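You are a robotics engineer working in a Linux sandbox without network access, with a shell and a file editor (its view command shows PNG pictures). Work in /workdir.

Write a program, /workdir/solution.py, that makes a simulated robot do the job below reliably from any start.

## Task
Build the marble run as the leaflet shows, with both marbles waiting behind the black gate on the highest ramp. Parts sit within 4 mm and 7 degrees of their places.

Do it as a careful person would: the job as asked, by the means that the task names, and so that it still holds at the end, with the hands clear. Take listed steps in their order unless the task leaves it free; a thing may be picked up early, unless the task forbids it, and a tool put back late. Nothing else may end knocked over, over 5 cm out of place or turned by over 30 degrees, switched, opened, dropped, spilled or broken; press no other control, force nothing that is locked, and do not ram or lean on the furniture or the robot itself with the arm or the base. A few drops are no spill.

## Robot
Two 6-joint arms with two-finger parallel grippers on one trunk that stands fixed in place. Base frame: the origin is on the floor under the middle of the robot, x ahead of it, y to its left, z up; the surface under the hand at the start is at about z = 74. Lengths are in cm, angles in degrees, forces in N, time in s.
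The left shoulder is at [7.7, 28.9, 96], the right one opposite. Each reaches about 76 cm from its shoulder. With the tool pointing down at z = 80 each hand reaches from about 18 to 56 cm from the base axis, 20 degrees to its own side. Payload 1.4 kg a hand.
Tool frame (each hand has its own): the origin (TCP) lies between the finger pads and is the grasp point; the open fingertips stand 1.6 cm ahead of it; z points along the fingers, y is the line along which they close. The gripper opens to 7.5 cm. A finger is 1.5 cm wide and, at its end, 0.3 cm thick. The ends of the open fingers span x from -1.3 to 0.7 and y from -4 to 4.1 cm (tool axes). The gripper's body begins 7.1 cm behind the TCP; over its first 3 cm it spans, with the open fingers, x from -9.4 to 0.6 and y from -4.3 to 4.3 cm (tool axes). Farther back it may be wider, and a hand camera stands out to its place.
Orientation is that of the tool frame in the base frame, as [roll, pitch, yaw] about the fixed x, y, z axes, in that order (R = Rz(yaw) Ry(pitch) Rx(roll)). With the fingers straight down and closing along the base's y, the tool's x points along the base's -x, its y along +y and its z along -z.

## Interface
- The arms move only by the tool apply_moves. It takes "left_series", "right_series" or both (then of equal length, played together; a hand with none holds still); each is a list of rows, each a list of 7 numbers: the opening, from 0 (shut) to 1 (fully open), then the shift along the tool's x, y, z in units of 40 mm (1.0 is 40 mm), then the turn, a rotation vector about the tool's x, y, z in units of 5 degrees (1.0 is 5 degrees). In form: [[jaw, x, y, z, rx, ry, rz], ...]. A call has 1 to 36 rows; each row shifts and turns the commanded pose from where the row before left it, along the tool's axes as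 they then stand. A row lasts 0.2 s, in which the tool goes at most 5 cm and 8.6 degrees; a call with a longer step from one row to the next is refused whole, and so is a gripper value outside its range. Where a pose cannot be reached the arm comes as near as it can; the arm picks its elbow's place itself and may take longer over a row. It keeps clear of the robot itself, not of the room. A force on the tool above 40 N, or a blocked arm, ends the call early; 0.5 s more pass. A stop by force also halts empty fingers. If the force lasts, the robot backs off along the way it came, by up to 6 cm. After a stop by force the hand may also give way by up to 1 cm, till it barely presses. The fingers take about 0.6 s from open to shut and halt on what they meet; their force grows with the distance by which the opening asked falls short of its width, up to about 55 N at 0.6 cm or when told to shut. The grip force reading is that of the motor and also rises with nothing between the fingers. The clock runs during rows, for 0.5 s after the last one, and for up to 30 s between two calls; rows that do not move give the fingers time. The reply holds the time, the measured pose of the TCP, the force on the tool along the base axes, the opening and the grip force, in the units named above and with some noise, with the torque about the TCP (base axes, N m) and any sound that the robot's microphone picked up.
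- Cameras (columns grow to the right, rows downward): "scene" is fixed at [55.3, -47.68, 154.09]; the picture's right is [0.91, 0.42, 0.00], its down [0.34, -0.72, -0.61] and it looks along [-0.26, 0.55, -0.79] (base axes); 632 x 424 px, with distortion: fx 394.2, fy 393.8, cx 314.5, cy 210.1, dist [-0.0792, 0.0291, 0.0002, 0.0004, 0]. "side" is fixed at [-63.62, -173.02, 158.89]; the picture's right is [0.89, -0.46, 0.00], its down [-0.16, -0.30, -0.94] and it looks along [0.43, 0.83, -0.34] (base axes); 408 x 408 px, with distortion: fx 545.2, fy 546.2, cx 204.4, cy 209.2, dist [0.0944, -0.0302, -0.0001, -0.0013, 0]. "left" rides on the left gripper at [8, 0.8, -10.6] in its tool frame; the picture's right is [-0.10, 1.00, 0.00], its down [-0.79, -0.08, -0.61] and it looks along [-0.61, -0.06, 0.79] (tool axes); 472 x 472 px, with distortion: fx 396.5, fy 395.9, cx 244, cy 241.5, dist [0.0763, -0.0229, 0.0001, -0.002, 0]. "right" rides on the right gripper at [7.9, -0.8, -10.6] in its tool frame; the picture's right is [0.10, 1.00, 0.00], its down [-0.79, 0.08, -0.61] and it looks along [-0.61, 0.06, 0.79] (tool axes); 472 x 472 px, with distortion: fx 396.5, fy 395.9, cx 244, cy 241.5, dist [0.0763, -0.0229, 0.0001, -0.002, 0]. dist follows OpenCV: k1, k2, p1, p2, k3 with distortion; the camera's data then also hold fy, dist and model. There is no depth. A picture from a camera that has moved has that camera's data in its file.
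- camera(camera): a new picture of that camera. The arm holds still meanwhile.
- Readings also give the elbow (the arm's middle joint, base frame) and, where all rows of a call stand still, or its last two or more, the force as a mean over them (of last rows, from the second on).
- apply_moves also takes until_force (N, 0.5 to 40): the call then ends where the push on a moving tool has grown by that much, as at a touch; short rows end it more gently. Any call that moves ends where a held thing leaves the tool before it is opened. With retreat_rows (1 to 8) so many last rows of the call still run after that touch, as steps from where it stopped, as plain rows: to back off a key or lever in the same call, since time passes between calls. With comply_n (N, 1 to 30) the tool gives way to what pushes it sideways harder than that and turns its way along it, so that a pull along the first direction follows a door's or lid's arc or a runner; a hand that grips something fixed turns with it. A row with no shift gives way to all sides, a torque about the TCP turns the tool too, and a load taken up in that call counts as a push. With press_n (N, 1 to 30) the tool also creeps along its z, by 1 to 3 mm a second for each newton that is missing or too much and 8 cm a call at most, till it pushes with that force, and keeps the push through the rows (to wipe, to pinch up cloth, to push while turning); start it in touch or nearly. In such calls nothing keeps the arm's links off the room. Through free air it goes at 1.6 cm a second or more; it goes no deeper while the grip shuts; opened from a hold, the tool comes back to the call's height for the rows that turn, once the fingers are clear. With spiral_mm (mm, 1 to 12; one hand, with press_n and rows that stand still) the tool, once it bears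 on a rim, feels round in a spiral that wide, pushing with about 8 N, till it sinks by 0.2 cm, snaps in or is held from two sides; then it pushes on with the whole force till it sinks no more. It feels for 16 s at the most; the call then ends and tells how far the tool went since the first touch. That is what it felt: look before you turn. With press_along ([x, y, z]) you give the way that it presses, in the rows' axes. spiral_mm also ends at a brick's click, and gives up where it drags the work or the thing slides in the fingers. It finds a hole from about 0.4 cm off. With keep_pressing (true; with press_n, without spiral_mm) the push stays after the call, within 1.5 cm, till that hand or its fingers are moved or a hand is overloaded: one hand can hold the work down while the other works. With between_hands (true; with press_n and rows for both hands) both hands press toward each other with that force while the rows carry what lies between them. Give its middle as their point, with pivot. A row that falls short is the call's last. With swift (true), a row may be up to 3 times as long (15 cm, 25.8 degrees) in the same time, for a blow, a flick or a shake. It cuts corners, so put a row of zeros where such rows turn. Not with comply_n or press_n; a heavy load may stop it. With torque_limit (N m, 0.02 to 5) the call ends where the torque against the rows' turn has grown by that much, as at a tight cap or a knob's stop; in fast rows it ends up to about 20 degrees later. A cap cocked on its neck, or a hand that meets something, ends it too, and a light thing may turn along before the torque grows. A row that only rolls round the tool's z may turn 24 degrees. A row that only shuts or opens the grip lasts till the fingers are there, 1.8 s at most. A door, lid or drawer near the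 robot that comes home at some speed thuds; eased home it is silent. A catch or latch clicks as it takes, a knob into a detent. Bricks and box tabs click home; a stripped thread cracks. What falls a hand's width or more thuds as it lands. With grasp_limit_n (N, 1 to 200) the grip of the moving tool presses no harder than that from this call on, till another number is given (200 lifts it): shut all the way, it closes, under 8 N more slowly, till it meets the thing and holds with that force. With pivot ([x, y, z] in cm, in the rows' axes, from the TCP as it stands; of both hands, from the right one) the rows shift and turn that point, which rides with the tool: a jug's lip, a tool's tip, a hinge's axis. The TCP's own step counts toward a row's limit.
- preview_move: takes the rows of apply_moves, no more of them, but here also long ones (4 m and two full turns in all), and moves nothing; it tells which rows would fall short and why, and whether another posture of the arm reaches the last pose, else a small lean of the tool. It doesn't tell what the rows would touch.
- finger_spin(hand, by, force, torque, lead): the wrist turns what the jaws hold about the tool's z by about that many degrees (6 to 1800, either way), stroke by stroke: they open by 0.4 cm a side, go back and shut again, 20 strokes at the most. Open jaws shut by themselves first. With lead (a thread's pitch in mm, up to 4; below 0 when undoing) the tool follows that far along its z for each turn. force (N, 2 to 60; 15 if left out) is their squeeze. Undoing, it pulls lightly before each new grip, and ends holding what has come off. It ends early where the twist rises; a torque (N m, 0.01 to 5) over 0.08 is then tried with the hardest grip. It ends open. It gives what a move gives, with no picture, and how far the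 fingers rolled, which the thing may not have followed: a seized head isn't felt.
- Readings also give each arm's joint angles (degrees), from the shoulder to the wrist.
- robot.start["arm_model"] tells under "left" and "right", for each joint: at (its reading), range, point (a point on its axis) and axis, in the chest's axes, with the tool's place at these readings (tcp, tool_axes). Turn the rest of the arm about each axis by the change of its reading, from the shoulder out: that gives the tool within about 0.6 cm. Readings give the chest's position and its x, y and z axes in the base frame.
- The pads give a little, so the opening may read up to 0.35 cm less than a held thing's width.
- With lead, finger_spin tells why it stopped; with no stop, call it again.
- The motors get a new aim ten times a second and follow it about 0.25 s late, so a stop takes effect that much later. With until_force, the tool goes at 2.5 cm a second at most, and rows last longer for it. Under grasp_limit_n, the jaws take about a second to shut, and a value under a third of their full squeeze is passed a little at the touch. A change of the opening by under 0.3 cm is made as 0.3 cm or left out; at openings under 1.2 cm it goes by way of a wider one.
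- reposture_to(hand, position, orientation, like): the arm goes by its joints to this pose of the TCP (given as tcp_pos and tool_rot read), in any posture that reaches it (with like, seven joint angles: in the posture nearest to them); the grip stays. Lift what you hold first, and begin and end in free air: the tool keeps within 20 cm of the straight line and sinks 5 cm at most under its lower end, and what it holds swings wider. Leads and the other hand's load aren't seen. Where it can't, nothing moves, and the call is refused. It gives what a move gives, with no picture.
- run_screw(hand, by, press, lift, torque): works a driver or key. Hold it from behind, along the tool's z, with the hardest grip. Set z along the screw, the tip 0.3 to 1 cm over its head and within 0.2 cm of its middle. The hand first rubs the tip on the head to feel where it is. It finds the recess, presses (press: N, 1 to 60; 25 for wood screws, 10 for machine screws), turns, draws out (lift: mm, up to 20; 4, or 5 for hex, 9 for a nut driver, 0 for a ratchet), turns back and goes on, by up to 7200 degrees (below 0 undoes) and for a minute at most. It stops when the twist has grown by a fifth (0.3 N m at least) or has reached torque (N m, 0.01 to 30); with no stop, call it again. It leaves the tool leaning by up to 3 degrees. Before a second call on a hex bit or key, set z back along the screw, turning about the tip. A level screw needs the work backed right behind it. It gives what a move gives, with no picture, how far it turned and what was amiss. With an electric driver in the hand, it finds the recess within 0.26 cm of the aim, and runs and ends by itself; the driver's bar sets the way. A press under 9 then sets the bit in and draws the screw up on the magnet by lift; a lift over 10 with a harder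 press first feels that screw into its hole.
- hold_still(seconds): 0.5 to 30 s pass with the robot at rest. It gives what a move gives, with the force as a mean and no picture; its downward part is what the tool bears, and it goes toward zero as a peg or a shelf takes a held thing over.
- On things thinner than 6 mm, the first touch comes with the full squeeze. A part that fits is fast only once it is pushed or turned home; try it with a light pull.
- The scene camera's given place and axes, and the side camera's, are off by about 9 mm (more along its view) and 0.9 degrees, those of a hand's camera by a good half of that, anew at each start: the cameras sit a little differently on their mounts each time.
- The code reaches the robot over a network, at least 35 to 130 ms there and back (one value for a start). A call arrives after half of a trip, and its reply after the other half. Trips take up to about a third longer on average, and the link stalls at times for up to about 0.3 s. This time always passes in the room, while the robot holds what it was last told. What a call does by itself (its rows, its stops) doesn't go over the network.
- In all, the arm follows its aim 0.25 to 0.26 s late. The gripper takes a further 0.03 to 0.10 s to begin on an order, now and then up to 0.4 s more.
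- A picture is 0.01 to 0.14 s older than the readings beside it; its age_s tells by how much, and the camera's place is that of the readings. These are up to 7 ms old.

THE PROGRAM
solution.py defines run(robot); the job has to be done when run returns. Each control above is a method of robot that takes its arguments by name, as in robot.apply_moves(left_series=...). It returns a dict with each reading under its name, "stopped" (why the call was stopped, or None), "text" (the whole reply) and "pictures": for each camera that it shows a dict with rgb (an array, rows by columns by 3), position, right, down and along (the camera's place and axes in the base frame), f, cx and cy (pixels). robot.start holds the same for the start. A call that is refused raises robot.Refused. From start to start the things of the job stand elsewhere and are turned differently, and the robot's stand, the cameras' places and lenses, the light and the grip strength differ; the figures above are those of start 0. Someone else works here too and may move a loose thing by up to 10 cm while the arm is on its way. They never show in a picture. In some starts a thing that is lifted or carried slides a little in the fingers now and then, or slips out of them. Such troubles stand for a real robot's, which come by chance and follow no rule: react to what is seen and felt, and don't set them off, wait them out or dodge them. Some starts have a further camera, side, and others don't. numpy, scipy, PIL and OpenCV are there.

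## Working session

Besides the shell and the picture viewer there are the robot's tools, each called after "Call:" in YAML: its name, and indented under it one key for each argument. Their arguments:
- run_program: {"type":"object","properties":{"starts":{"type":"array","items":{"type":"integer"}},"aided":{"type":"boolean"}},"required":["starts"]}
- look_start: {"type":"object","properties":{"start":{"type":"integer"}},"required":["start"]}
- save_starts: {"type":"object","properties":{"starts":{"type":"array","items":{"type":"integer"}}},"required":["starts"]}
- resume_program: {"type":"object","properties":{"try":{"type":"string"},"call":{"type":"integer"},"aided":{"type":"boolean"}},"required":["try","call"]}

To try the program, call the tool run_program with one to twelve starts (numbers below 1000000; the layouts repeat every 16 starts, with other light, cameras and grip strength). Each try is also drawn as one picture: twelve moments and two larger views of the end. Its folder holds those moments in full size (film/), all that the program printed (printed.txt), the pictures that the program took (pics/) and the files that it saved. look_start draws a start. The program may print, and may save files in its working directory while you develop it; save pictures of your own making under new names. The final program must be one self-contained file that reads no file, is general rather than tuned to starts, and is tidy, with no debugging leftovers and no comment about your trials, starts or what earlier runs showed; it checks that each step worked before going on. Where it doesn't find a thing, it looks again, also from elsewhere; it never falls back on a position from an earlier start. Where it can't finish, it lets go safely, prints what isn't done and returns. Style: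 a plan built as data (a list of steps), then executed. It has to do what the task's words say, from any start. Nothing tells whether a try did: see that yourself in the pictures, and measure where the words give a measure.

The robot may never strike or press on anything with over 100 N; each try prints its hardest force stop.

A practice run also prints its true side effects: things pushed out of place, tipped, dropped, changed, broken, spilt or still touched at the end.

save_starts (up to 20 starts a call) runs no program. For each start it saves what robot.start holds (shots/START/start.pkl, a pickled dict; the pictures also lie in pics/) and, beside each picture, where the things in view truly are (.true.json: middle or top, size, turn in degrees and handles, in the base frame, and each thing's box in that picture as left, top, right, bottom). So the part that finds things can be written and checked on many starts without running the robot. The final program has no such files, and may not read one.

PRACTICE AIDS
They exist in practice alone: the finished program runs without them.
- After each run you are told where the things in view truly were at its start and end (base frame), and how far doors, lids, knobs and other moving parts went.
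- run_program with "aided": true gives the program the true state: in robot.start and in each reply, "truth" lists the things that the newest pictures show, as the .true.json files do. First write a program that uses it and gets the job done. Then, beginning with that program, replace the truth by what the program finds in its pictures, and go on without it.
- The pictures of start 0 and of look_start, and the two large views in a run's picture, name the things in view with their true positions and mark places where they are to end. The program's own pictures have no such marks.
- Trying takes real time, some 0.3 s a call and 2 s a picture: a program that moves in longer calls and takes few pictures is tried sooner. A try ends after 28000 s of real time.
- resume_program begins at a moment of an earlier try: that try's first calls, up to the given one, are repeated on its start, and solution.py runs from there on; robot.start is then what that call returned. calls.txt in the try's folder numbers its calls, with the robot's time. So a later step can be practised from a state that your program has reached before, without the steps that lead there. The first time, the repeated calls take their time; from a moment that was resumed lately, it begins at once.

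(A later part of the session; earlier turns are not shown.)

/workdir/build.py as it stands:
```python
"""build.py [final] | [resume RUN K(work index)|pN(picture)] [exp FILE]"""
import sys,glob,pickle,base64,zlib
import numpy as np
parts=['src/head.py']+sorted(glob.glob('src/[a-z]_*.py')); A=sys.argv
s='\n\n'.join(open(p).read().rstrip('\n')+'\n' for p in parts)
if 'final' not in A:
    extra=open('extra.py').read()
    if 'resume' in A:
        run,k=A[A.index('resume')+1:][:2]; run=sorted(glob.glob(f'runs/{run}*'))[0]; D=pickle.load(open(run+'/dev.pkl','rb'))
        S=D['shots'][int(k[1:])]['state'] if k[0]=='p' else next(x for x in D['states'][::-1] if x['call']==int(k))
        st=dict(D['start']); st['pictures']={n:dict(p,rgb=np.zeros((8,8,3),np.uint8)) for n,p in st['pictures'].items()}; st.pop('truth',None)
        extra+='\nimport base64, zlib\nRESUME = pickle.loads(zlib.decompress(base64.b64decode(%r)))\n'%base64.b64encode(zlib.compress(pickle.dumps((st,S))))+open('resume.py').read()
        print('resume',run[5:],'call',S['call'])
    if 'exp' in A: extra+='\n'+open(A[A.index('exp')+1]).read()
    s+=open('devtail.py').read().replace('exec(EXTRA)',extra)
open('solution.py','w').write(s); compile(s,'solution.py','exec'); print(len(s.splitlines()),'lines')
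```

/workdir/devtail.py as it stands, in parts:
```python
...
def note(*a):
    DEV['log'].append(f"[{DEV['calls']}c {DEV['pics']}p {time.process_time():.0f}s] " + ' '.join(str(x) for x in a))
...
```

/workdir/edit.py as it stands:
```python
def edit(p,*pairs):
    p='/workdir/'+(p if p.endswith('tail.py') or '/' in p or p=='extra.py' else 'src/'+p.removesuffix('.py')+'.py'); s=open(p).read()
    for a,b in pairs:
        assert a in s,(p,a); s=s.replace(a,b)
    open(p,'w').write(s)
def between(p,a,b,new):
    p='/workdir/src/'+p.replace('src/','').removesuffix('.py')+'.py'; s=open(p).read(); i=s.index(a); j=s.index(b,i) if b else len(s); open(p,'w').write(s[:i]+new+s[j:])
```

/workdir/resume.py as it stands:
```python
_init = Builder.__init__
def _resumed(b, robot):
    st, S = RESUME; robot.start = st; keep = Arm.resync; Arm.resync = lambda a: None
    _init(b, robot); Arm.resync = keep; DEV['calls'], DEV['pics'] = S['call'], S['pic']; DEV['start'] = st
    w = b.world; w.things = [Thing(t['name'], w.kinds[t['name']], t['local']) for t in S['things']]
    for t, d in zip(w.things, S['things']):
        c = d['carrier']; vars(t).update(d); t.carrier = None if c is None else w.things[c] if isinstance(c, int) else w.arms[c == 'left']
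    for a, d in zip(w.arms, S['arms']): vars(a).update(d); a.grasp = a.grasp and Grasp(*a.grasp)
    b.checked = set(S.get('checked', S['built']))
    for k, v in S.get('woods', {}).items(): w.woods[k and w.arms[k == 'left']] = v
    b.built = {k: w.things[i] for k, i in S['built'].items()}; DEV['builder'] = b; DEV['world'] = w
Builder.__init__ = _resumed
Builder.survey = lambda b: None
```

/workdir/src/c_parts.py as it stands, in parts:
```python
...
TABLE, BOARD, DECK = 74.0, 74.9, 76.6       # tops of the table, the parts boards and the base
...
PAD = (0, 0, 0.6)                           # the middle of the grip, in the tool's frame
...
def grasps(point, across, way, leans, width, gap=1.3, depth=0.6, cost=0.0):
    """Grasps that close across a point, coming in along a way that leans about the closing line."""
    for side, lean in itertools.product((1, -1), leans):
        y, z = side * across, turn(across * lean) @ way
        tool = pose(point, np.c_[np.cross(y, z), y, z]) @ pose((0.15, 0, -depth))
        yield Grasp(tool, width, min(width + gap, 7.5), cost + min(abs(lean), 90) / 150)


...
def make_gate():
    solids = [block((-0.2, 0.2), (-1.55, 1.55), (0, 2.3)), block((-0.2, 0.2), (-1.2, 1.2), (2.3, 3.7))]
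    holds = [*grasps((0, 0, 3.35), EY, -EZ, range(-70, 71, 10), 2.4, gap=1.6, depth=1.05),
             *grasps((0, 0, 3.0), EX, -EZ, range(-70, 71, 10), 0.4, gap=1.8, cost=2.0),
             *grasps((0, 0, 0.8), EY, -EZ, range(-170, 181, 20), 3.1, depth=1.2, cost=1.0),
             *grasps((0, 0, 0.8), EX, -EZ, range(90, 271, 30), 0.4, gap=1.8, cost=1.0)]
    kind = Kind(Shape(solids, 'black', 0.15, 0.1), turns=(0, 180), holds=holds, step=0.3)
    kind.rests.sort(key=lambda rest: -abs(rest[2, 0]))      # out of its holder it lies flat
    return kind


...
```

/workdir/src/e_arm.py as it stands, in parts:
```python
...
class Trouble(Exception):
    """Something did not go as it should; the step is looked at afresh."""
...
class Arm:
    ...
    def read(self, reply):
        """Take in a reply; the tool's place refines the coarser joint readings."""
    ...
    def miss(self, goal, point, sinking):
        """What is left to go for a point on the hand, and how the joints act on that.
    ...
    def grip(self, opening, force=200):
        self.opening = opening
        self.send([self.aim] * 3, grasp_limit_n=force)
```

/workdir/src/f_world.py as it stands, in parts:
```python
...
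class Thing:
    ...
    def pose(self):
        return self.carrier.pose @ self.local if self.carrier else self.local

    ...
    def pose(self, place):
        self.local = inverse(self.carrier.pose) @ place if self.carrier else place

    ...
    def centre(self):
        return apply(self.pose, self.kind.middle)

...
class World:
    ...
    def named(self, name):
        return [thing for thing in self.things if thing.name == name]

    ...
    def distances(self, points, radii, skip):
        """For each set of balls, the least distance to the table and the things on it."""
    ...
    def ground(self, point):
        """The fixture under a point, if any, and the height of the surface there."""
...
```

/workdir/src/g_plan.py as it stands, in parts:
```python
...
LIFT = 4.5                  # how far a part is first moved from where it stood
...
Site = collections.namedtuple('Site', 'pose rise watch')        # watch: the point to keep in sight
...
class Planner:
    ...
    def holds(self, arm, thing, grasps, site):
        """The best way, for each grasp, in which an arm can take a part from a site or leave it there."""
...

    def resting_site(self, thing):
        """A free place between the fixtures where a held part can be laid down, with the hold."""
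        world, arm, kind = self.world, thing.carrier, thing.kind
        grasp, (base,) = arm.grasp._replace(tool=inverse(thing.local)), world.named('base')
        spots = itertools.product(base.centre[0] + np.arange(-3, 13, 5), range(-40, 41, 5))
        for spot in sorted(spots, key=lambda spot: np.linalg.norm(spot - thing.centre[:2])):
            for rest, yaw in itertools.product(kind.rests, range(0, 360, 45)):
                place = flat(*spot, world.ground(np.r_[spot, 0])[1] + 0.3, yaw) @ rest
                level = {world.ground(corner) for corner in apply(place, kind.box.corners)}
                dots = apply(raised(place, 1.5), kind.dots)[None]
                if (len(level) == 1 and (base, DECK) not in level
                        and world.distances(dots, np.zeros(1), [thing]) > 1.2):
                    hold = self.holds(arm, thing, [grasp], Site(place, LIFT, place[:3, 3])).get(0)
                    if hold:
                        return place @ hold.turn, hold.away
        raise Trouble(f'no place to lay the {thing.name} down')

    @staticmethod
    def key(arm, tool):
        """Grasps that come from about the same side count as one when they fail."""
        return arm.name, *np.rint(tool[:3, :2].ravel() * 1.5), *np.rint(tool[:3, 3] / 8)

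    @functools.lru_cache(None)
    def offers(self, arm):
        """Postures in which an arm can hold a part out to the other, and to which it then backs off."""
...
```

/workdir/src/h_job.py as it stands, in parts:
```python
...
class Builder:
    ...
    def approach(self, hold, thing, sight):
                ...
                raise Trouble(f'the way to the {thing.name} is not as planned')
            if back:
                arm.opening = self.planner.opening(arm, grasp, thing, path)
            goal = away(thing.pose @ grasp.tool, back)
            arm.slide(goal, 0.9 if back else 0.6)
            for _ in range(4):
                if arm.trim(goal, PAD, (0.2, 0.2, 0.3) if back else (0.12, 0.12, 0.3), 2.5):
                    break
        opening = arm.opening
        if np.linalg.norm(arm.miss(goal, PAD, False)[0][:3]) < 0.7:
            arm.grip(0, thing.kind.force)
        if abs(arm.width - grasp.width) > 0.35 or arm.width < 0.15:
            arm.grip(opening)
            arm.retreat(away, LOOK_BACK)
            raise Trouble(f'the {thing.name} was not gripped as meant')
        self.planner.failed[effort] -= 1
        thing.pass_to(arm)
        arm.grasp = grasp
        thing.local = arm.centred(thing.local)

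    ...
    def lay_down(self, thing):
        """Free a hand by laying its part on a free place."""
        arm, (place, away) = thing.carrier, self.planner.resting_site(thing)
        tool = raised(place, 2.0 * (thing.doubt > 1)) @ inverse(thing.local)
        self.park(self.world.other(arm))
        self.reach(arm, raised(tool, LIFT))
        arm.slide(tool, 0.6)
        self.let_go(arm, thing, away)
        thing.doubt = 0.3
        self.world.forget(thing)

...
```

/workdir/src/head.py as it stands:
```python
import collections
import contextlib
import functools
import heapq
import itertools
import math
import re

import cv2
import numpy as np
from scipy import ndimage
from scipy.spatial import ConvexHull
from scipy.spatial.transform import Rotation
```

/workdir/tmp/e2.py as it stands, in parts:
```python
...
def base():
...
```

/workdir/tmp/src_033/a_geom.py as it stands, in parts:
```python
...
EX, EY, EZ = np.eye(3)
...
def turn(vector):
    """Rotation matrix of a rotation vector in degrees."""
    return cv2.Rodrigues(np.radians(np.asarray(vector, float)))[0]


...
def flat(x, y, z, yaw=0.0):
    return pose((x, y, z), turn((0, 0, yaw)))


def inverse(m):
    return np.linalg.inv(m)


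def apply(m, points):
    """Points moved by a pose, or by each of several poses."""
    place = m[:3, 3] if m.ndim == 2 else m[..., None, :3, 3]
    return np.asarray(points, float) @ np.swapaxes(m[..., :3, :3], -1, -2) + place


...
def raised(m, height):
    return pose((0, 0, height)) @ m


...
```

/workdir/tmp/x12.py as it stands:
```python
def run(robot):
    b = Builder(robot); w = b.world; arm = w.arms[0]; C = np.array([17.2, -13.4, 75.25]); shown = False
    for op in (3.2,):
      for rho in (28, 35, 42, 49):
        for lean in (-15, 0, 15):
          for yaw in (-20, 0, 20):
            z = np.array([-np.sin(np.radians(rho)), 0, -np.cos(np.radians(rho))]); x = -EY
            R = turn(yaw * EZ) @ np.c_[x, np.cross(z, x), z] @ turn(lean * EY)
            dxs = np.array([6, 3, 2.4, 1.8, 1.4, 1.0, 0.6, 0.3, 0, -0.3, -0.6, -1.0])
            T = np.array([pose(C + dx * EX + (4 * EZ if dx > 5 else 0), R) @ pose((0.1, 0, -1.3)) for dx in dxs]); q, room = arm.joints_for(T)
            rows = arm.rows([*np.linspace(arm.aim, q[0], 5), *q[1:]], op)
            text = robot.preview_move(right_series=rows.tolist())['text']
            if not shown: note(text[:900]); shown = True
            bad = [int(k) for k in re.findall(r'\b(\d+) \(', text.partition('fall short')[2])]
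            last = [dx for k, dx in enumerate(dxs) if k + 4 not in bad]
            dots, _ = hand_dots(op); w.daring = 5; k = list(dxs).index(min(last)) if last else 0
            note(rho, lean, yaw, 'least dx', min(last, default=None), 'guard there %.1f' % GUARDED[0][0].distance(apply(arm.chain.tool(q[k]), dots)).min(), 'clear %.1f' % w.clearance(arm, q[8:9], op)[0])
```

```bash
cd /workdir && cat src/b_vision.py
```

```text
# ---------------------------------------------------------------- vision

WOOD = (1.23, 1.0, 0.68)            # the colour of the base in neutral light


def ramp_up(x, low, high):
    return np.clip((x - low) / (high - low), 0, 1)


def tint_of(rgb, name):
    """How surely (0 to 1) white-balanced pixels have the named colour."""
    total = rgb.sum(axis=-1) + 12
    r, g, b = np.moveaxis(rgb, -1, 0) / total
    if name == 'red':
        return ramp_up(r - g, 0.13, 0.22) * ramp_up(r - g - 4.5 * (g - b), -0.08, 0.06)
    if name == 'orange':
        return (ramp_up(r - g - (g - b), 0.03, 0.10)
                * ramp_up(r - g - 5.5 * (g - b), 0.06, -0.06))
    if name == 'yellow':
        return (ramp_up(g - b, 0.15, 0.22) * ramp_up((g - b) - (r - g), 0.02, 0.10)
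                * ramp_up(r - g, -0.04, 0.0))
    if name == 'green':
        return ramp_up(g - r, 0.05, 0.12) * ramp_up(g - b - 0.3 * (g - r), -0.01, 0.04)
    if name == 'teal':
        return (ramp_up(np.minimum(g, b) - r, 0.08, 0.16)
                * ramp_up(np.abs(g - b) - 0.4 * (g - r), 0.04, -0.01))
    if name == 'blue':
        return ramp_up(b - g, 0.07, 0.13) * ramp_up(b - g - 0.9 * (g - r), -0.03, 0.03)
    if name == 'wood':
        return ramp_up(r - b, 0.05, 0.10) * ramp_up((g - b) - (r - g), -0.10, -0.04)
    if name == 'white':
        return ramp_up(r - b, 0.14, 0.07) * ramp_up(total, 150, 260)
    darkest = {'black': 200, 'grey': 320}[name]         # grey is black with the light on it
    return ramp_up(total, darkest + 100, darkest) * ramp_up(np.abs(r - b) - 14 / total, 0.17, 0.08)


class Picture:
    """A camera picture; eye is the camera's pose (right, down, along) in the room."""

    def __init__(self, data, wood=WOOD):
        rgb = np.asarray(data['rgb'], np.float32)
        self.size = np.array(rgb.shape[1::-1])
        self.raw = cv2.GaussianBlur(rgb, (0, 0), 0.6)
        self.balance(wood)
        self.focal = np.array([data['f'], data.get('fy', data['f'])])
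        self.centre = np.array([data['cx'], data['cy']])
        self.dist = np.asarray(data.get('dist', np.zeros(5)), float)
        axes = Rotation.from_matrix(np.c_[data['right'], data['down'], data['along']])
        self.eye = pose(data['position'], axes.as_matrix())
        self.arm = None
        self.hiders = []                    # shapes of the robot itself, with their poses
        self.mask = np.zeros(rgb.shape[:2], np.float32)         # 1 on the camera's own fingers

    def balance(self, wood):
        """Take out the colour cast of a camera that shows the base in the given colour."""
        self.rgb, self.sweeps = self.raw * np.float32(np.divide(WOOD, wood)), {}

    def pixels(self, points):
        """Pixels of points given in the camera's frame."""
        xy = points[..., :2] / np.maximum(points[..., 2:], 0.5)
        x, y = xy[..., 0], xy[..., 1]
        k1, k2, p1, p2, _ = self.dist
        r2 = np.minimum(x * x + y * y, 1.3)
        grow = 1 + r2 * (k1 + k2 * r2)
        bent = np.stack([x * grow + 2 * p1 * x * y + p2 * (r2 + 2 * x * x),
                         y * grow + 2 * p2 * x * y + p1 * (r2 + 2 * y * y)], axis=-1)
        return bent * self.focal + self.centre

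    def project(self, points):
        return self.pixels(apply(inverse(self.eye), points))

    def shows(self, points):
        ahead = apply(inverse(self.eye), points)
        return self.inside(self.pixels(ahead)) & (ahead[..., 2] > 2)

    def blank(self, hand, place):
        """Mask the camera's own hand, with a few pixels to spare."""
        for solid in hand.solids:
            dots = [np.linspace(a, b, 4) for a, b in itertools.combinations(solid.corners, 2)]
            pixels = self.project(apply(place, np.concatenate(dots)))
            cv2.fillConvexPoly(self.mask, cv2.convexHull(np.rint(pixels).astype(np.int32)), 1)
        self.mask = cv2.dilate(self.mask, np.ones((9, 9)))

    def masks(self, points, dark):
        """Which points, given in the camera's frame, lie behind the masked hand or are dark against it."""
        return (self.sample(self.pixels(points), self.mask) > 0.5) & (dark | (points[:, 2] > 16))

    def straightened(self, shrink):
        """The picture and its mask made smaller and free of distortion, and their camera matrix."""
        (fx, fy), (cx, cy) = self.focal, self.centre
        matrix = np.array([[fx, 0, cx], [0, fy, cy], [0, 0, 1]])
        small = np.diag([1 / shrink, 1 / shrink, 1]) @ matrix
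        size = tuple(int(n / shrink) for n in self.size)
        grid = cv2.initUndistortRectifyMap(matrix, self.dist, None, small, size, cv2.CV_32FC1)
        soft = cv2.GaussianBlur(self.rgb, (0, 0), 0.45 * shrink) if shrink > 1.2 else self.rgb
        return (cv2.remap(soft, *grid, cv2.INTER_LINEAR, borderMode=cv2.BORDER_REPLICATE),
                cv2.remap(self.mask, *grid, cv2.INTER_LINEAR), small)

    def inside(self, pixels, border=2):
        return ((pixels >= border) & (pixels <= self.size - 1 - border)).all(axis=-1)

    def sample(self, pixels, image=None):
        grid = np.asarray(pixels, np.float32)
        rows = grid.reshape(len(grid), -1, 2)
        values = cv2.remap(self.rgb if image is None else image, rows, None, cv2.INTER_LINEAR,
                           borderMode=cv2.BORDER_REPLICATE)
        return values.reshape(grid.shape[:-1] + values.shape[2:])


class Shape:
    """A body made of solids, with sample points along its edges.

    Each sample has a place, a tangent, the normals of the two faces that meet there, a
    kind and the body's colour there. A faint edge shows only where it is part of the outline.
    """
    OUTER, INNER, FAINT = range(3)

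    def __init__(self, solids=(), tint='', step=0.25, rounding=0.0):
        self.solids, self.step, self.rounding = [], step, rounding
        self.rows, self.kinds, self.tints = np.zeros((0, 4, 3)), np.zeros(0, int), np.zeros(0, 'U8')
        self.add(solids, tint)

    def add_samples(self, rows, kind, tint):
        rows = np.asarray(rows, float).reshape(-1, 4, 3)
        self.rows = np.concatenate([self.rows, rows])
        self.kinds = np.r_[self.kinds, np.full(len(rows), kind)]
        self.tints = np.r_[self.tints, np.full(len(rows), tint, 'U8')]

    def along(self, a, b):
        a, b = a + self.rounding * unit(b - a), b + self.rounding * unit(a - b)
        count = max(1, round(np.linalg.norm(b - a) / self.step))
        return a + np.outer((np.arange(count) + 0.5) / count, b - a)

    def add(self, solids, tint):
        self.solids += solids
        quadrants = np.array([(-1, -1), (1, -1), (-1, 1), (1, 1)])
        for solid in solids:
            for a, b, n1, n2 in solid.edges():
                points = self.along(a, b)
                probes = points[:, None] + 0.02 * quadrants @ [n1, n2]
                filled = np.any([s.distance(probes) < 0 for s in self.solids], axis=0)
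                for point, fill in zip(points, filled):
                    if fill.sum() == 1:
                        self.add_samples([point, unit(b - a), n1, n2], self.OUTER, tint)
                    elif fill.sum() == 3:
                        s1, s2 = quadrants[fill.argmin()]
                        self.add_samples([point, unit(b - a), s1 * n1, s2 * n2], self.INNER, tint)

    def add_circle(self, radius, z, up, out, kind, tint, at=(0, 0)):
        """The round edge between a face that looks up or down and one that looks out or in."""
        for point in circle(radius, z, round(2 * np.pi * radius / self.step), at):
            away = unit(point - (*at, z))
            self.add_samples([point, np.cross(EZ, away), up * EZ, out * away], kind, tint)

    def add_square(self, half, z, up, out, kind, tint, at=(0, 0)):
        for away in (EX, EY, -EX, -EY):
            middle, side = (*at, z) + half * away, np.cross(EZ, away)
            for point in self.along(middle - 0.95 * half * side, middle + 0.95 * half * side):
                self.add_samples([point, side, up * EZ, out * away], kind, tint)

    def samples(self, eye):
        return self.rows, self.kinds, self.tints

    def hides(self, eye, points):
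        hidden = np.zeros(len(points), bool)
        rays = unit(points - eye)
        for solid in self.solids:
            to = solid.middle - eye
            near = np.flatnonzero(to @ to - (rays @ to) ** 2 < solid.radius ** 2)
            if len(near):
                hidden[near] |= solid.blocks(eye, points[near])
        return hidden


class Round(Shape):
    """A ball, or a drum of some height about the z axis: its outline goes with the viewpoint."""

    def __init__(self, radius, height, tint, step):
        super().__init__(step=step)
        self.radius, self.height, self.tint = radius, height, tint
        if height:
            rings = [circle(radius, z) for z in (0, height)]
        else:
            rings = [circle(radius * math.cos(a), radius * math.sin(a), 8)
                     for a in np.radians([-70, -25, 25, 70])]
        self.solids = [Solid(np.concatenate(rings))]

    def samples(self, eye):
        toward = eye * (1, 1, 0) if self.height else eye
        near = min(self.radius / max(np.linalg.norm(toward), 1e-6), 1)
        ahead = unit(toward)
        side = unit(np.cross(ahead, EZ + 1e-6))
        if self.height:
            heights = self.along(0 * EZ, self.height * EZ)
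            sides = np.repeat([side, -side], len(heights), axis=0)
            middles = np.tile(heights, (2, 1))
        else:
            ring = circle(1, 0, round(2 * np.pi * self.radius / self.step))
            sides, middles = ring[:, :2] @ [side, np.cross(ahead, side)], 0
        out = near * ahead + math.sqrt(1 - near ** 2) * sides
        rows = np.stack([middles + self.radius * out, np.cross(ahead, sides), out, out], axis=1)
        return (np.concatenate([self.rows, rows]), np.r_[self.kinds, [self.OUTER] * len(rows)],
                np.r_[self.tints, [self.tint] * len(rows)])


def tint_fit(name, rim, within, beyond):
    """How well the colours on the two sides of an edge suit a body of that colour."""
    outer = within * (1 - {'wood': 0, 'black': 0.4, 'grey': 0.4}.get(name, 0.8) * beyond)
    return 0.08 + 0.92 * np.where(rim, outer, np.minimum(within, beyond))


class Outline:
    """The edges of a shape that a picture shows when the shape has a given pose to its camera."""

    def __init__(self, picture, shape, seen, hiders=(), whole_view=False):
        self.picture = picture
        eye = inverse(seen)[:3, 3]
        rows, kinds, tints = shape.samples(eye)
        point, tangent, n1, n2 = np.moveaxis(rows, 1, 0)
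        ahead, ray = apply(seen, point), unit(point - eye)
        self.whole = ~shape.hides(eye, point + 0.03 * (n1 + n2))
        self.whole &= (kinds != Shape.FAINT) | (dot(ray, n1) * dot(ray, n2) < 0)
        keep = (picture.inside(picture.pixels(ahead)) & ~picture.masks(ahead, tints == 'black')) | whole_view
        keep &= self.whole & (ahead[:, 2] > 2) & (np.abs(dot(ray, tangent)) < 0.98)
        for other, other_seen in hiders:
            to_other = inverse(other_seen) @ seen
            keep[keep] = ~other.hides(apply(to_other, eye),
                                      apply(to_other, (point + 0.08 * (n1 + n2))[keep]))
        point, tangent, n1, n2 = np.moveaxis(rows[keep], 1, 0)
        ray, self.kinds, self.tints = ray[keep], kinds[keep], tints[keep]
        across = unit(np.cross(ray, tangent))
        across *= np.sign(dot(across, n1 + n2) + 1e-9)[:, None]
        self.rim = (np.maximum(dot(ray, n1), dot(ray, n2)) > -0.02) & (self.kinds != Shape.INNER)
        rounding = shape.rounding * (self.kinds == Shape.OUTER) * (dot(n1, n2) < 0.5)
        bulge = np.where(self.rim[:, None], across, unit(n1 + n2))
        self.points = point + rounding[:, None] * (bulge - n1 - n2)
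        self.pixels, along, out = (picture.pixels(apply(seen, self.points + 0.01 * way))
                                   for way in (0, tangent, across))
        normal = unit(along - self.pixels)[:, ::-1] * (1, -1)
        self.normals = normal * np.sign(dot(normal, out - self.pixels) + 1e-12)[:, None]
        # Of two faces that both show, the one that looks more upward is the brighter.
        up = (picture.eye @ seen)[2, :3]
        side = np.sign(dot(n1 - n2, across)) * np.where(self.kinds == Shape.INNER, -1, 1)
        lift = (n1 - n2) @ up
        self.plain = np.isin(self.tints, ('', 'wood', 'white'))
        self.brighter = np.where(self.plain & ~self.rim & (np.abs(lift) > 0.6), side * np.sign(lift), 0)
        self.brighter[self.rim & (self.tints == 'white')] = -1
        self.brighter[self.rim & (self.tints == 'black')] = 1
        self.weights = np.where(self.kinds == Shape.INNER, 0.4, 1.0)
        self.weights[~self.rim & (self.tints == 'black')] = 0.15
        # A top face is lighter than the rest, and at a flat angle it mirrors the surroundings.
        facing = np.max([-dot(ray, normal) * (normal @ up > 0.5) for normal in (n1, n2)], axis=0)
        self.glossy = (facing > 0) & (facing < 0.45) & np.isin(self.tints, ('red', 'yellow', 'green', 'blue'))
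        self.tints = np.where((facing > 0) & (self.tints == 'black'), 'grey', self.tints)
        # A marble's rim mirrors its surroundings; its own colour shows only farther in.
        self.insets = [2, 4]
        if 'teal' in self.tints:
            self.insets += [7, max(7, round(0.55 * picture.focal[0] / seen[2, 3]))]
        self.filled = 1.0           # how well a body of one colour has that all round its outline

    def __len__(self):
        return len(self.points)

    def search(self, reach):
        """Find the steps in the picture up to reach pixels to either side of each sample."""
        def shifted(values, by):
            first = values.shape[1] // 2 - reach + by
            return values[:, first:first + 2 * reach + 1]

        extra = max(self.insets)
        steps = np.arange(-reach - extra, reach + extra + 1)
        line = self.pixels[:, None] + steps[:, None] * self.normals[:, None]
        run = 1.5 * self.normals[:, None, ::-1] * (1, -1)
        left, middle, right = (self.picture.sample(line + k * run) for k in (-1, 0, 1))
        colour = (left + middle + right) / 3
        slope = (colour[:, 2:] - colour[:, :-2]) / 2
        size = np.sqrt((slope ** 2).mean(axis=2))
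        askew = np.sqrt((shifted((right - left) / 3, 0) ** 2).mean(axis=2))
        before, here, after = (shifted(size, by) for by in (-1, 0, 1))
        peak = (here > before) & (here >= after)
        self.offsets = steps[extra:-extra] + peak * (after - before) / (4 * here - 2 * (before + after) + 1e-6)
        floor = 1.2 + 0.016 * shifted(colour, 0).mean(axis=2)
        strength = peak * here ** 2 / (here ** 2 + floor ** 2 + 4 * askew ** 2)
        strength *= self.picture.inside(shifted(line, 0), 1)
        rising = np.sign(shifted(slope, 0).sum(axis=2))
        strength *= np.where(rising * self.brighter[:, None] < 0, 0.3, 1)
        filled = np.zeros(len(self))
        for name in set(self.tints) - {''}:
            mine = self.tints == name
            tint, rim = tint_of(colour[mine], name), self.rim[mine, None]
            shaded = ramp_up(colour[mine].sum(axis=2), 90, 50) * ~self.plain[mine, None]
            own = np.maximum(tint, 0.8 * np.maximum(shaded, self.glossy[mine, None]))
            within = np.max([shifted(own, -k) for k in self.insets], axis=0)
            beyond = np.where(rim, np.minimum(shifted(tint, 2), shifted(tint, 4)), shifted(own, 3))
            strength[mine] *= tint_fit(name, rim, within, beyond)
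            filled[mine] = within[:, reach]
        if not self.plain.any() and self.rim.any():
            sides = np.rint(np.arctan2(*self.normals[self.rim].T) * 2 / np.pi).astype(int) % 4
            share = 1 / np.maximum(np.bincount(sides), 10)[sides]
            self.filled = ramp_up(np.average(filled[self.rim], weights=share), 0.4, 0.75)
        self.strength = strength

    def shifts(self, seen):
        """How far each sample has moved across its edge, in pixels, at another pose."""
        moved = self.picture.pixels(apply(seen, self.points)) - self.pixels
        return dot(moved, self.normals)


class Fit:
    """Poses of shapes fitted to the edges in pictures.

    views is a list of (picture, shape, hiders); seen(x) gives, for parameters x, each shape's
    pose in its camera's frame. The parameters start at zero and have the given spread.
    """

    def __init__(self, views, seen, spread, tries=1500):
        self.views, self.seen = views, seen
        self.spread = np.asarray(spread, float)
        self.x = np.zeros(len(self.spread))
        self.match, self.count, self.share, self.score = 0.0, 0, 0.0, 0.0
        self.cover = np.diag(self.spread ** 2)
        if self.trace(None):
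            if tries:
                self.x = self.explore(tries)
            for reach in (5, 3):
                if self.trace(reach):
                    self.x = self.x + self.settle(np.zeros(len(self.x)), (1.5, 1.0, 0.8, 0.8, 0.8))
            if self.trace(3):
                self.judge()

    def trace(self, reach):
        now = self.seen(self.x)
        self.outlines = [Outline(picture, shape, seen, hiders)
                         for (picture, shape, hiders), seen in zip(self.views, now)]
        if sum(map(len, self.outlines)) < 8:
            return False
        columns = []
        for step in np.diag(self.spread * 1e-3):
            moved = self.seen(self.x + step)
            columns.append(np.concatenate([o.shifts(m) for o, m in zip(self.outlines, moved)]))
        self.slopes = np.array(columns).T * 1e3              # pixels for each spread
        if reach is None:
            usual = np.percentile(np.linalg.norm(self.slopes, axis=1), 85)
            reach = int(np.clip(2.5 * usual, 4, 45))
        shown = [o for o in self.outlines if len(o)]
        for outline in shown:
            outline.search(reach)
        self.reach = reach
        self.offsets, self.strength, self.weights = (
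            np.concatenate([getattr(o, name) for o in shown])
            for name in ('offsets', 'strength', 'weights'))
        return True

    def nearness(self, z, width):
        miss = self.offsets - (self.slopes @ z)[:, None]
        return self.strength * np.exp(-0.5 * (miss / width) ** 2)

    def settle(self, z, widths):
        """Least squares toward the nearest strong edges; z is in units of the spread."""
        start = self.x / self.spread
        for width in widths:
            near = self.nearness(z, width) ** 2
            total = near.sum(axis=1) + 1e-9
            aim = (near * self.offsets).sum(axis=1) / total
            weight = self.weights * total / (total + 0.1) / (2 * width ** 2)
            self.firmness = (self.slopes.T * weight) @ self.slopes + np.eye(len(z))
            z = np.linalg.solve(self.firmness, self.slopes.T @ (weight * aim) - start)
        return z * self.spread

    def explore(self, tries):
        """The best of many random poses within the spread, each narrowed down."""
        random = np.random.default_rng(0)
        some = random.permutation(len(self.slopes))[:260]
        slopes, strength = self.slopes[some], self.strength[some] * self.weights[some, None]
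        rows = np.arange(len(some))
        crowd = random.normal(size=(tries, len(self.x)))
        crowd[0] = 0
        widths = [w for w in (5.0, 3.0, 1.8, 1.1) if w <= max(self.reach / 5, 1.1)]
        for width in widths:
            bell = np.exp(-0.5 * (np.arange(-12, 13) / width) ** 2) - 1
            field = ndimage.grey_dilation(strength, structure=bell[None], mode='constant')
            field = np.pad(np.maximum(field, 0), ((0, 0), (1, 1)))
            field[:, 1:-1] -= 0.7 * field[:, 1:-1].mean(axis=1, keepdims=True)
            firm = slopes.T @ slopes / len(some) / width ** 2 + 3 * np.eye(len(self.x))
            scatter = np.linalg.cholesky(np.linalg.inv(firm)).T * 0.5
            for _ in range(2):
                index = np.clip(np.rint(crowd @ slopes.T) + self.reach + 1, 0, field.shape[1] - 1)
                score = field[rows, index.astype(int)].mean(axis=1) - 0.003 * (crowd ** 2).sum(axis=1)
                best = self.distinct(crowd[np.argsort(-score)[:200]], slopes, width, 24)
                crowd = np.repeat(best, tries // 40, axis=0)
                crowd = np.r_[best, crowd + random.normal(size=crowd.shape) @ scatter]
        ends = [self.settle(z, (2.0, 1.5, 1.0, 1.0)) / self.spread for z in best[:10]]
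        scores = [np.average(self.nearness(z, 0.9).max(axis=1), weights=self.weights)
                  - 0.003 * z @ z for z in ends]
        return ends[int(np.argmax(scores))] * self.spread

    @staticmethod
    def distinct(crowd, slopes, width, count):
        shifts = crowd @ slopes[:60].T
        free, chosen = np.ones(len(crowd), bool), []
        while free.any() and len(chosen) < count:
            chosen.append(free.argmax())
            free &= ((shifts - shifts[chosen[-1]]) ** 2).mean(axis=1) > (0.7 * width) ** 2
        return crowd[chosen]

    def judge(self):
        near = self.nearness(np.zeros(len(self.x)), 1.0).max(axis=1)
        near *= np.concatenate([np.full(len(o), o.filled) for o in self.outlines])
        self.match, self.count = np.average(near, weights=self.weights), len(near)
        self.score = float(self.weights @ (near - 0.25))
        self.share = self.count / max(1, sum(o.whole.sum() for o in self.outlines))
        ends = np.cumsum([len(o) for o in self.outlines])
        self.hits = np.split(near, ends[:-1])
        self.settle(np.zeros(len(self.x)), (0.8,))
        self.cover = np.linalg.inv(self.firmness) * np.outer(self.spread, self.spread)

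    @property
    def breadth(self):
        """How wide, in cm, the first shape looks where it is narrowest; a sliver may be a shadow."""
        outline, distance = self.outlines[0], self.seen(self.x)[0][2, 3]
        return min(cv2.minAreaRect(np.float32(outline.pixels))[1]) * distance / outline.picture.focal[0]


class Sweep:
    """A search through one picture for shapes that rest somewhere on a level surface."""

    def __init__(self, picture, shrink):
        self.picture = picture
        self.image, self.mask, self.matrix = picture.straightened(shrink)
        self.slope = [cv2.Sobel(self.image, -1, *axis, scale=1 / 8) for axis in ((1, 0), (0, 1))]
        self.floor = 1.5 + 0.025 * self.image.mean(axis=2)
        self.maps, self.tints = {}, {}

    def answer(self, way, tint, rim, brighter):
        """A map of how well each pixel suits an edge whose normal points one of 16 ways."""
        key = way, tint, rim, brighter
        if key not in self.maps:
            c, s = math.cos(way * np.pi / 8), math.sin(way * np.pi / 8)
            across, askew = c * self.slope[0] + s * self.slope[1], c * self.slope[1] - s * self.slope[0]
            power, stray = (cv2.transform(v * v, np.full((1, 3), 1 / 3)) for v in (across, askew))
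            strength = power / (power + self.floor ** 2 + 6 * stray)
            if brighter:
                strength *= np.where(across[..., 1] * brighter < 0, np.float32(0.2), np.float32(1))
            if tint:
                if tint not in self.tints:
                    self.tints[tint] = tint_of(self.image, tint).astype(np.float32)
                within, beyond = (cv2.warpAffine(self.tints[tint], np.float32([[1, 0, k * c], [0, 1, k * s]]),
                                                 strength.shape[::-1]) for k in (1.2, -2))
                strength *= tint_fit(tint, rim, within, beyond)
            strength = cv2.GaussianBlur(cv2.dilate(strength, np.ones((3, 3))), (0, 0), 0.7)
            self.maps[key] = np.where(self.mask > 0.3, np.float32(0.1),
                                      strength - 0.5 * cv2.blur(strength, (15, 15)))
        return self.maps[key]

    def scores(self, shape, placed, step, cells):
        """How well the shape suits the picture on a grid of places round the given pose."""
        to_camera = inverse(self.picture.eye)
        outline = Outline(self.picture, shape, to_camera @ placed, whole_view=True)
        some = np.unique(np.linspace(0, len(outline) - 1, min(len(outline), 70)).astype(int))
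        corner = pose((-step * (cells // 2), -step * (cells // 2), 0)) @ placed
        starts = apply(to_camera @ corner, outline.points[some]) @ self.matrix.T
        grid = self.matrix @ to_camera[:3, :3] * step
        ways = np.rint(np.arctan2(*outline.normals[some].T[::-1]) * 8 / np.pi).astype(int) % 16
        total = np.zeros((cells, cells), np.float32)
        for i, start, way in zip(some, starts, ways):
            grid[:, 2] = start
            answer = self.answer(way, outline.tints[i], outline.rim[i], outline.brighter[i])
            total += outline.weights[i] * cv2.warpPerspective(
                answer, grid, (cells, cells), flags=cv2.INTER_NEAREST | cv2.WARP_INVERSE_MAP)
        return total / max(outline.weights[some].sum(), 6)

    def best(self, shape, lying, yaws, area, step, count):
        """The likeliest poses with their scores. area is (x0, x1, y0, y1)."""
        x0, x1, y0, y1 = area
        middle = np.array([(x0 + x1) / 2, (y0 + y1) / 2, lying[2, 3]])
        width = 0.4 * np.linalg.norm(middle - self.picture.eye[:3, 3])
        width = min(width, max(x1 - x0, y1 - y0))
        cells = 2 * math.ceil(width / step / 2) + 1
        found = []
        for x, y in itertools.product(*(low + width * (np.arange(math.ceil((high - low) / width)) + 0.5)
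                                        for low, high in ((x0, x1), (y0, y1)))):
            corners = np.array([x, y, middle[2]]) + circle(width * 0.6, 0, 8)
            if not self.picture.shows(corners).any():
                continue
            stack = np.array([self.scores(shape, flat(x, y, 0, yaw) @ lying, step, cells) for yaw in yaws])
            size = (min(len(yaws), 5), 5, 5)
            peaks = np.argwhere(stack == ndimage.maximum_filter(stack, size, mode=('wrap', 'nearest', 'nearest')))
            for k, j, i in peaks[np.argsort(-stack[tuple(peaks.T)])[:count]]:
                at = np.array([x, y]) + step * (np.array([i, j]) - cells // 2)
                if at[0] <= x1 and at[1] <= y1:
                    found.append((stack[k, j, i], flat(*at, 0, yaws[k]) @ lying))
        return sorted(found, key=lambda item: -item[0])[:count]
```

```bash
cd /workdir && cp -r src tmp/src_036 && python3 - <<'E'
from edit import *
edit('c_parts',("""    holds = [*grasps((0, 0, 3.35), EY, -EZ, range(-70, 71, 10), 2.4, gap=1.6, depth=1.05),
             *grasps((0, 0, 3.0), EX,""","""    holds = [grasp for lean in range(-70, 71, 10)       # by the tab, with the fingers clear of the shoulders
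             for grasp in grasps((0, 0, 3.35 + abs(lean) / 220), EY, -EZ, [lean], 2.4, gap=1.6, depth=1.05)]
    holds += [*grasps((0, 0, 3.0), EX,"""),
("""             *grasps((0, 0, 0.8), EY, -EZ, range(-170, 181, 20), 3.1, depth=1.2, cost=1.0),
             *grasps((0, 0, 0.8), EX,""","""              *grasps((0, 0, 0.8), EY, -EZ, range(-170, 181, 20), 3.1, depth=1.2, cost=1.0),
              *grasps((0, 0, 0.8), EX,"""))
edit('h_job',("""        opening = arm.opening
        if np.linalg.norm(arm.miss(goal, PAD, False)[0][:3]) < 0.7:
            arm.grip(0, thing.kind.force)
        if abs(arm.width - grasp.width) > 0.35 or arm.width < 0.15:
""","""        opening, before = arm.opening, arm.pose
        if np.linalg.norm(arm.miss(goal, PAD, False)[0][:3]) < 0.7:
            arm.grip(0, thing.kind.force)
        jolt = np.linalg.norm((inverse(before) @ arm.pose)[:3, 3] * (1, 0, 1))
        if abs(arm.width - grasp.width) > 0.35 or arm.width < 0.15 or jolt > 0.55:
"""),
("tool = raised(place, 2.0 * (thing.doubt > 1)) @ inverse(thing.local)","tool = place @ inverse(thing.local)"))
E
grep -n "def withdrawn" -A22 src/a_geom.py; sed -n 1,200p devtail.py
```

```text
87:def withdrawn(tool, distance):
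88-    """The tool moved away from what is between its fingers: halfway between back and up."""
89-    way = unit(tool[..., 2, :3] * (1, 0, 1) - 1.01 * EZ)
90-    out = np.array(tool)
91-    out[..., :3, 3] += distance * (tool[..., :3, :3] @ way[..., None])[..., 0]
92-    return out
93-
94-
95-def eased(tool, distance):
96-    """The tool raised, but by no more than an arm can manage at the end of its reach."""
97-    return raised(tool, min(distance, 4.5))
98-
99-
100-class Solid:
101-    """A convex body: the hull of some corners."""
102-
103-    def __init__(self, corners):
104-        self.corners = np.asarray(corners, float)
105-        planes = np.unique(ConvexHull(self.corners).equations.round(5), axis=0)
106-        self.normals, self.offsets = planes[:, :3], planes[:, 3]
107-        self.middle = (self.corners.min(0) + self.corners.max(0)) / 2
108-        self.radius = np.linalg.norm(self.corners - self.middle, axis=1).max()
109-


# ======================= dev wrapper (not in the final program)
import pickle, time, traceback
np.set_printoptions(precision=2, suppress=True, linewidth=200)
DEV = dict(fits=[], calls=0, pics=0, truth=[], log=[], t=0)
def note(*a):
    DEV['log'].append(f"[{DEV['calls']}c {DEV['pics']}p {time.process_time():.0f}s] " + ' '.join(str(x) for x in a))
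class Spy:
    def __init__(s, robot): s._r = robot; s.start = robot.start; s.Refused = robot.Refused
    def __getattr__(s, n):
        f = getattr(s._r, n)
        def g(**k):
            r = f(**k); DEV['calls'] += 1; DEV['t'] = r.get('t', DEV['t'])
            if n == 'camera': DEV['pics'] += 1; DEV['data'] = r['pictures'][k['camera']]
            else: DEV['reply'] = r
            if r.get('truth'): DEV['truth'] = r['truth']
            if n != 'preview_move' and (r.get('stopped') or 'out of reach' in r.get('text', '')): note('STOP', n, r.get('stopped'), r['text'].split('\nt:')[0][:300].replace('\n', ' | '))
            return r
        return g
def spy(cls, name, after=None, before=None):
    f = getattr(cls, name)
    def g(self, *a, **k):
        if before: before(self, *a, **k)
        r = f(self, *a, **k)
        if after: after(self, r, *a, **k)
        return r
    setattr(cls, name, g)
def _look(w, p, arm=None):
    p.n = DEV['pics']; DEV['world'] = w
    d = dict(DEV['data']); d['rgb'] = cv2.imencode('.png', np.asarray(d['rgb']), [cv2.IMWRITE_PNG_COMPRESSION, 1])[1]
    DEV.setdefault('shots', {})[p.n] = dict(data=d, arm=arm and arm.name, eye=p.eye, truth=DEV['truth'], call=DEV['calls'], fits=[], state=snapshot(DEV['builder']),
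        arms=[dict(name=a.name, q=a.q, width=a.width, pose=a.pose, mount=a.mount, errors=a.errors) for a in w.arms],
        things=[(t.name, t.pose, t.carrier and t.carrier.name, t.doubt) for t in w.things])
spy(World, 'look', _look)
def _refit(w, fit, p, *fr, **k):
    if hasattr(p, 'n'):
        DEV['shots'][p.n]['fits'].append(dict(names=[t.name for t in fit.poses], starts=[t.pose for t in fit.poses], poses=list(fit.poses.values()), known=[t in w.things for t in fit.poses],
            match=fit.match, count=fit.count, share=fit.share, x=fit.x, sd=np.sqrt(np.diag(fit.cover)), spread=fit.spread,
            px=np.concatenate([o.pixels for o in fit.outlines]).astype(np.float32), hits=np.concatenate(getattr(fit, 'hits', [[]])).astype(np.float16)))
spy(World, 'refit', _refit)
spy(Arm, 'calibrate', lambda a, r, s, b, d: note('calib', a.name, len(s), round(r[1], 1), r[0][:2, 3], *( [a.errors] if len(s) >= 5 else [])))
spy(Arm, 'resync', None, lambda a: note('resync', a.name))
spy(World, 'forget', None, lambda w, t: note('forget', t.name, t.centre))
def snapshot(b):
    w = b.world; T = w.things
    ref = lambda c: None if c is None else c.name if c in w.arms else T.index(c)
    return dict(call=DEV['calls'], pic=DEV['pics'], checked=set(b.checked), woods={a and a.name: v for a, v in w.woods.items()}, built={k: T.index(t) for k, t in b.built.items() if t in T},
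        things=[dict({k: v for k, v in vars(t).items() if k != 'kind'}, carrier=ref(t.carrier)) for t in T],
        arms=[{k: (tuple(v) if k == 'grasp' and v else np.copy(v) if isinstance(v, np.ndarray) else v) for k, v in vars(a).items() if k not in ('robot', 'chain')} for a in w.arms])
def _snap(b, *a):
    DEV['builder'] = b; DEV.setdefault('states', []).append(snapshot(b))
spy(Builder, 'work', None, _snap)
spy(Builder, 'survey', None, _snap)
exec(EXTRA)
_run = run
def run(robot):
    try:
        _run(Spy(robot))
    except Exception:
        note(traceback.format_exc()); print(traceback.format_exc()[-700:])
    w = DEV.get('world'); _snap(DEV['builder']); DEV.setdefault('start', dict(robot.start))
    if w: DEV['end'] = [(t.name, t.pose, t.carrier and t.carrier.name, t.doubt) for t in w.things]
    note('end, robot time', DEV['t']); print(DEV['log'][-1])
    open('log.txt', 'w').write('\n'.join(DEV['log']) + '\n')
    pickle.dump({k: DEV.get(k) for k in ('shots', 'end', 'truth', 'states', 'start', 'sends', 'exp')}, open('dev.pkl', 'wb'))
```

```bash
cd /workdir && python3 - <<'E'
from edit import *
between('g_plan','    def resting_site','    @staticmethod\n    def key','''    def resting_site(self, thing):
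        """A free place between the fixtures where a held part can be laid down, and the hand's way off.

        If the part cannot be laid as it rests by itself, it is let go just over the ground as it hangs.
        """
        world, arm, kind = self.world, thing.carrier, thing.kind
        grasp, (base,) = arm.grasp._replace(tool=inverse(thing.local)), world.named('base')
        hanging = pose(axes=turn(180 * EX)) @ thing.local
        hanging = raised(hanging, max(-apply(hanging, kind.corners)[:, 2].min(), 2))
        spots = sorted(itertools.product(base.centre[0] + np.arange(-3, 13, 5), range(-40, 41, 5)),
                       key=lambda spot: np.linalg.norm(spot - thing.centre[:2]))
        for rests, room in ((kind.rests, 3.0), (kind.rests, 1.2), ([hanging], 1.2)):
            for spot, rest, yaw in itertools.product(spots, rests, range(0, 360, 45)):
                place = flat(*spot, world.ground(np.r_[spot, 0])[1] + 0.3, yaw) @ rest
                level = {world.ground(corner) for corner in apply(place, kind.box.corners)}
                dots = apply(raised(place, room), kind.dots)[None]
                if (len(level) == 1 and (base, DECK) not in level
                        and world.distances(dots, np.zeros(1), [thing]) > room):
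                    hold = self.holds(arm, thing, [grasp], Site(place, LIFT, place[:3, 3])).get(0)
                    if hold:
                        return place @ hold.turn, hold.away
        raise Trouble(f'no place to lay the {thing.name} down')

''')
s=open('tmp/x12.py').read()
s=s.replace("""bad = [int(k) for k in re.findall(r'\\b(\\d+) \\(', text.partition('fall short')[2])]""","""bad = [int(k) for k in re.findall(r'\\d+', text.partition('fall short')[2].partition('(')[0])]""")
s=s.replace("if not shown: note(text[:900]); shown = True","if not shown: note(len(rows), text[:900]); shown = True")
open('tmp/x12.py','w').write(s)
E
grep -n "bad =" tmp/x12.py; python3 build.py resume 035_start12 41 exp tmp/x12.py
```

```text
14:            bad = [int(k) for k in re.findall(r'\d+', text.partition('fall short')[2].partition('(')[0])]
resume 035_start12 call 41
2809 lines
```

Call:
resume_program:
  try: "035_start12"
  call: 41

```text
start 12: the program ran to its end; ended at 136 s after 36 calls; force stops 0; side effects: none; picture: runs/037_start12/film.png
truly, at the start (base frame, cm): marble run base middle [36.3, -6.2, 75.5], turned -168.0 degrees; catch cup middle [32.6, -25.5, 76.3], turned -96.0 degrees; red post middle [46.1, -26.4, 83.2], turned -96.0 degrees; wooden ramp middle [24.5, 16.9, 78.4], turned -68.0 degrees; yellow post middle [45.3, -33.8, 81.4], turned -96.0 degrees; wooden ramp middle [30.5, 19.3, 78.4], turned -68.0 degrees; green post middle [40.1, -25.8, 79.6], turned -96.0 degrees; wooden ramp middle [36.4, 21.7, 78.4], turned -68.0 degrees; blue post middle [39.4, -33.2, 77.8], turned -96.0 degrees; wooden ramp middle [41.0, 25.2, 78.1], turned 111.0 degrees; start gate middle [31.8, -33.5, 76.7], turned -96.0 degrees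; glass marble middle [17.2, -13.4, 75.2], turned -176.0 degrees; glass marble middle [24.7, -30.7, 76.3], turned -96.0 degrees; ramp board middle [32.7, 20.2, 75.6], turned -68.0 degrees; post board middle [34.7, -29.2, 75.1], turned -96.0 degrees; marble run leaflet middle [68.0, -6.0, 87.3], turned -73.0 degrees
truly, at the end (base frame, cm): marble run base middle [36.3, -6.2, 75.5], turned -168.0 degrees; catch cup middle [32.6, -25.5, 76.3], turned -96.0 degrees; red post middle [46.1, -26.4, 83.2], turned -96.0 degrees; wooden ramp middle [24.5, 16.9, 78.4], turned -68.0 degrees; yellow post middle [45.3, -33.8, 81.4], turned -96.0 degrees; wooden ramp middle [30.5, 19.3, 78.4], turned -68.0 degrees; green post middle [40.1, -25.8, 79.6], turned -96.0 degrees; wooden ramp middle [36.4, 21.7, 78.4], turned -68.0 degrees; blue post middle [39.4, -33.2, 77.8], turned -96.0 degrees; wooden ramp middle [41.0, 25.2, 78.1], turned 111.0 degrees; start gate middle [31.8, -33.5, 76.7], turned -96.0 degrees; glass marble middle [17.2, -13.4, 75.2], turned -176.0 degrees; glass marble middle [24.7, -30.7, 76.3], turned -96.0 degrees; ramp board middle [32.7, 20.2, 75.6], turned -68.0 degrees
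[77c 15p 2s] end, robot time 0
```

```bash
cd /workdir && cut -c1-900 runs/037_start12/log.txt | sed 's/^\[[^]]*\] //; s/np.float64//g'
```

```text
15 right hand would fall short: row 7, 8, 9, 10, 11, 12, 13, 14, 15 (row 7: the arm would meet the robot's body; short by 0.8 cm and 0.0 degrees; no clear posture reaches the last pose from here)
28 -15 -20 least dx 2.4 guard there 1.6 clear -0.8
28 -15 0 least dx 2.4 guard there 2.7 clear 0.0
28 -15 20 least dx 3.0 guard there 2.9 clear -0.5
28 0 -20 least dx 2.4 guard there 2.7 clear 0.1
28 0 0 least dx 2.4 guard there 2.8 clear 0.1
28 0 20 least dx 6.0 guard there 4.2 clear -2.3
28 15 -20 least dx 2.4 guard there 2.7 clear 0.0
28 15 0 least dx 3.0 guard there 3.1 clear -0.4
28 15 20 least dx 6.0 guard there 2.4 clear -2.7
35 -15 -20 least dx 2.4 guard there 2.5 clear -0.2
35 -15 0 least dx 1.8 guard there 2.4 clear -0.2
35 -15 20 least dx 2.4 guard there 2.9 clear -0.2
35 0 -20 least dx 1.8 guard there 2.4 clear -0.0
35 0 0 least dx 1.8 guard there 2.5 clear -0.0
35 0 20 least dx 6.0 guard there 5.2 clear -1.2
35 15 -20 least dx 1.8 guard there 2.5 clear -0.3
35 15 0 least dx 2.4 guard there 2.9 clear -0.1
35 15 20 least dx 6.0 guard there 3.2 clear -2.2
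42 -15 -20 least dx 1.8 guard there 2.4 clear -0.3
42 -15 0 least dx 1.8 guard there 2.7 clear -0.3
42 -15 20 least dx 1.8 guard there 2.6 clear -0.3
42 0 -20 least dx 1.8 guard there 2.6 clear -0.2
42 0 0 least dx 1.8 guard there 2.6 clear -0.2
42 0 20 least dx 2.4 guard there 2.6 clear -0.2
42 15 -20 least dx 1.4 guard there 2.4 clear -1.1
42 15 0 least dx 1.8 guard there 2.7 clear -0.3
42 15 20 least dx 6.0 guard there 3.9 clear -2.2
49 -15 -20 least dx 1.4 guard there 2.3 clear -0.4
49 -15 0 least dx 1.4 guard there 2.6 clear -0.4
49 -15 20 least dx 1.4 guard there 2.5 clear -0.4
49 0 -20 least dx 1.4 guard there 2.4 clear -0.3
49 0 0 least dx 1.4 guard there 2.5 clear -0.3
49 0 20 least dx 1.8 guard there 2.6 clear -0.3
49 15 -20 least dx 1.4 guard there 2.5 clear -1.8
49 15 0 least dx 1.4 guard there 2.6 clear -0.8
49 15 20 least dx None guard there 4.7 clear -1.7
end, robot time 0
```

```bash
cd /workdir && python3 build.py
```

```text
2775 lines
```

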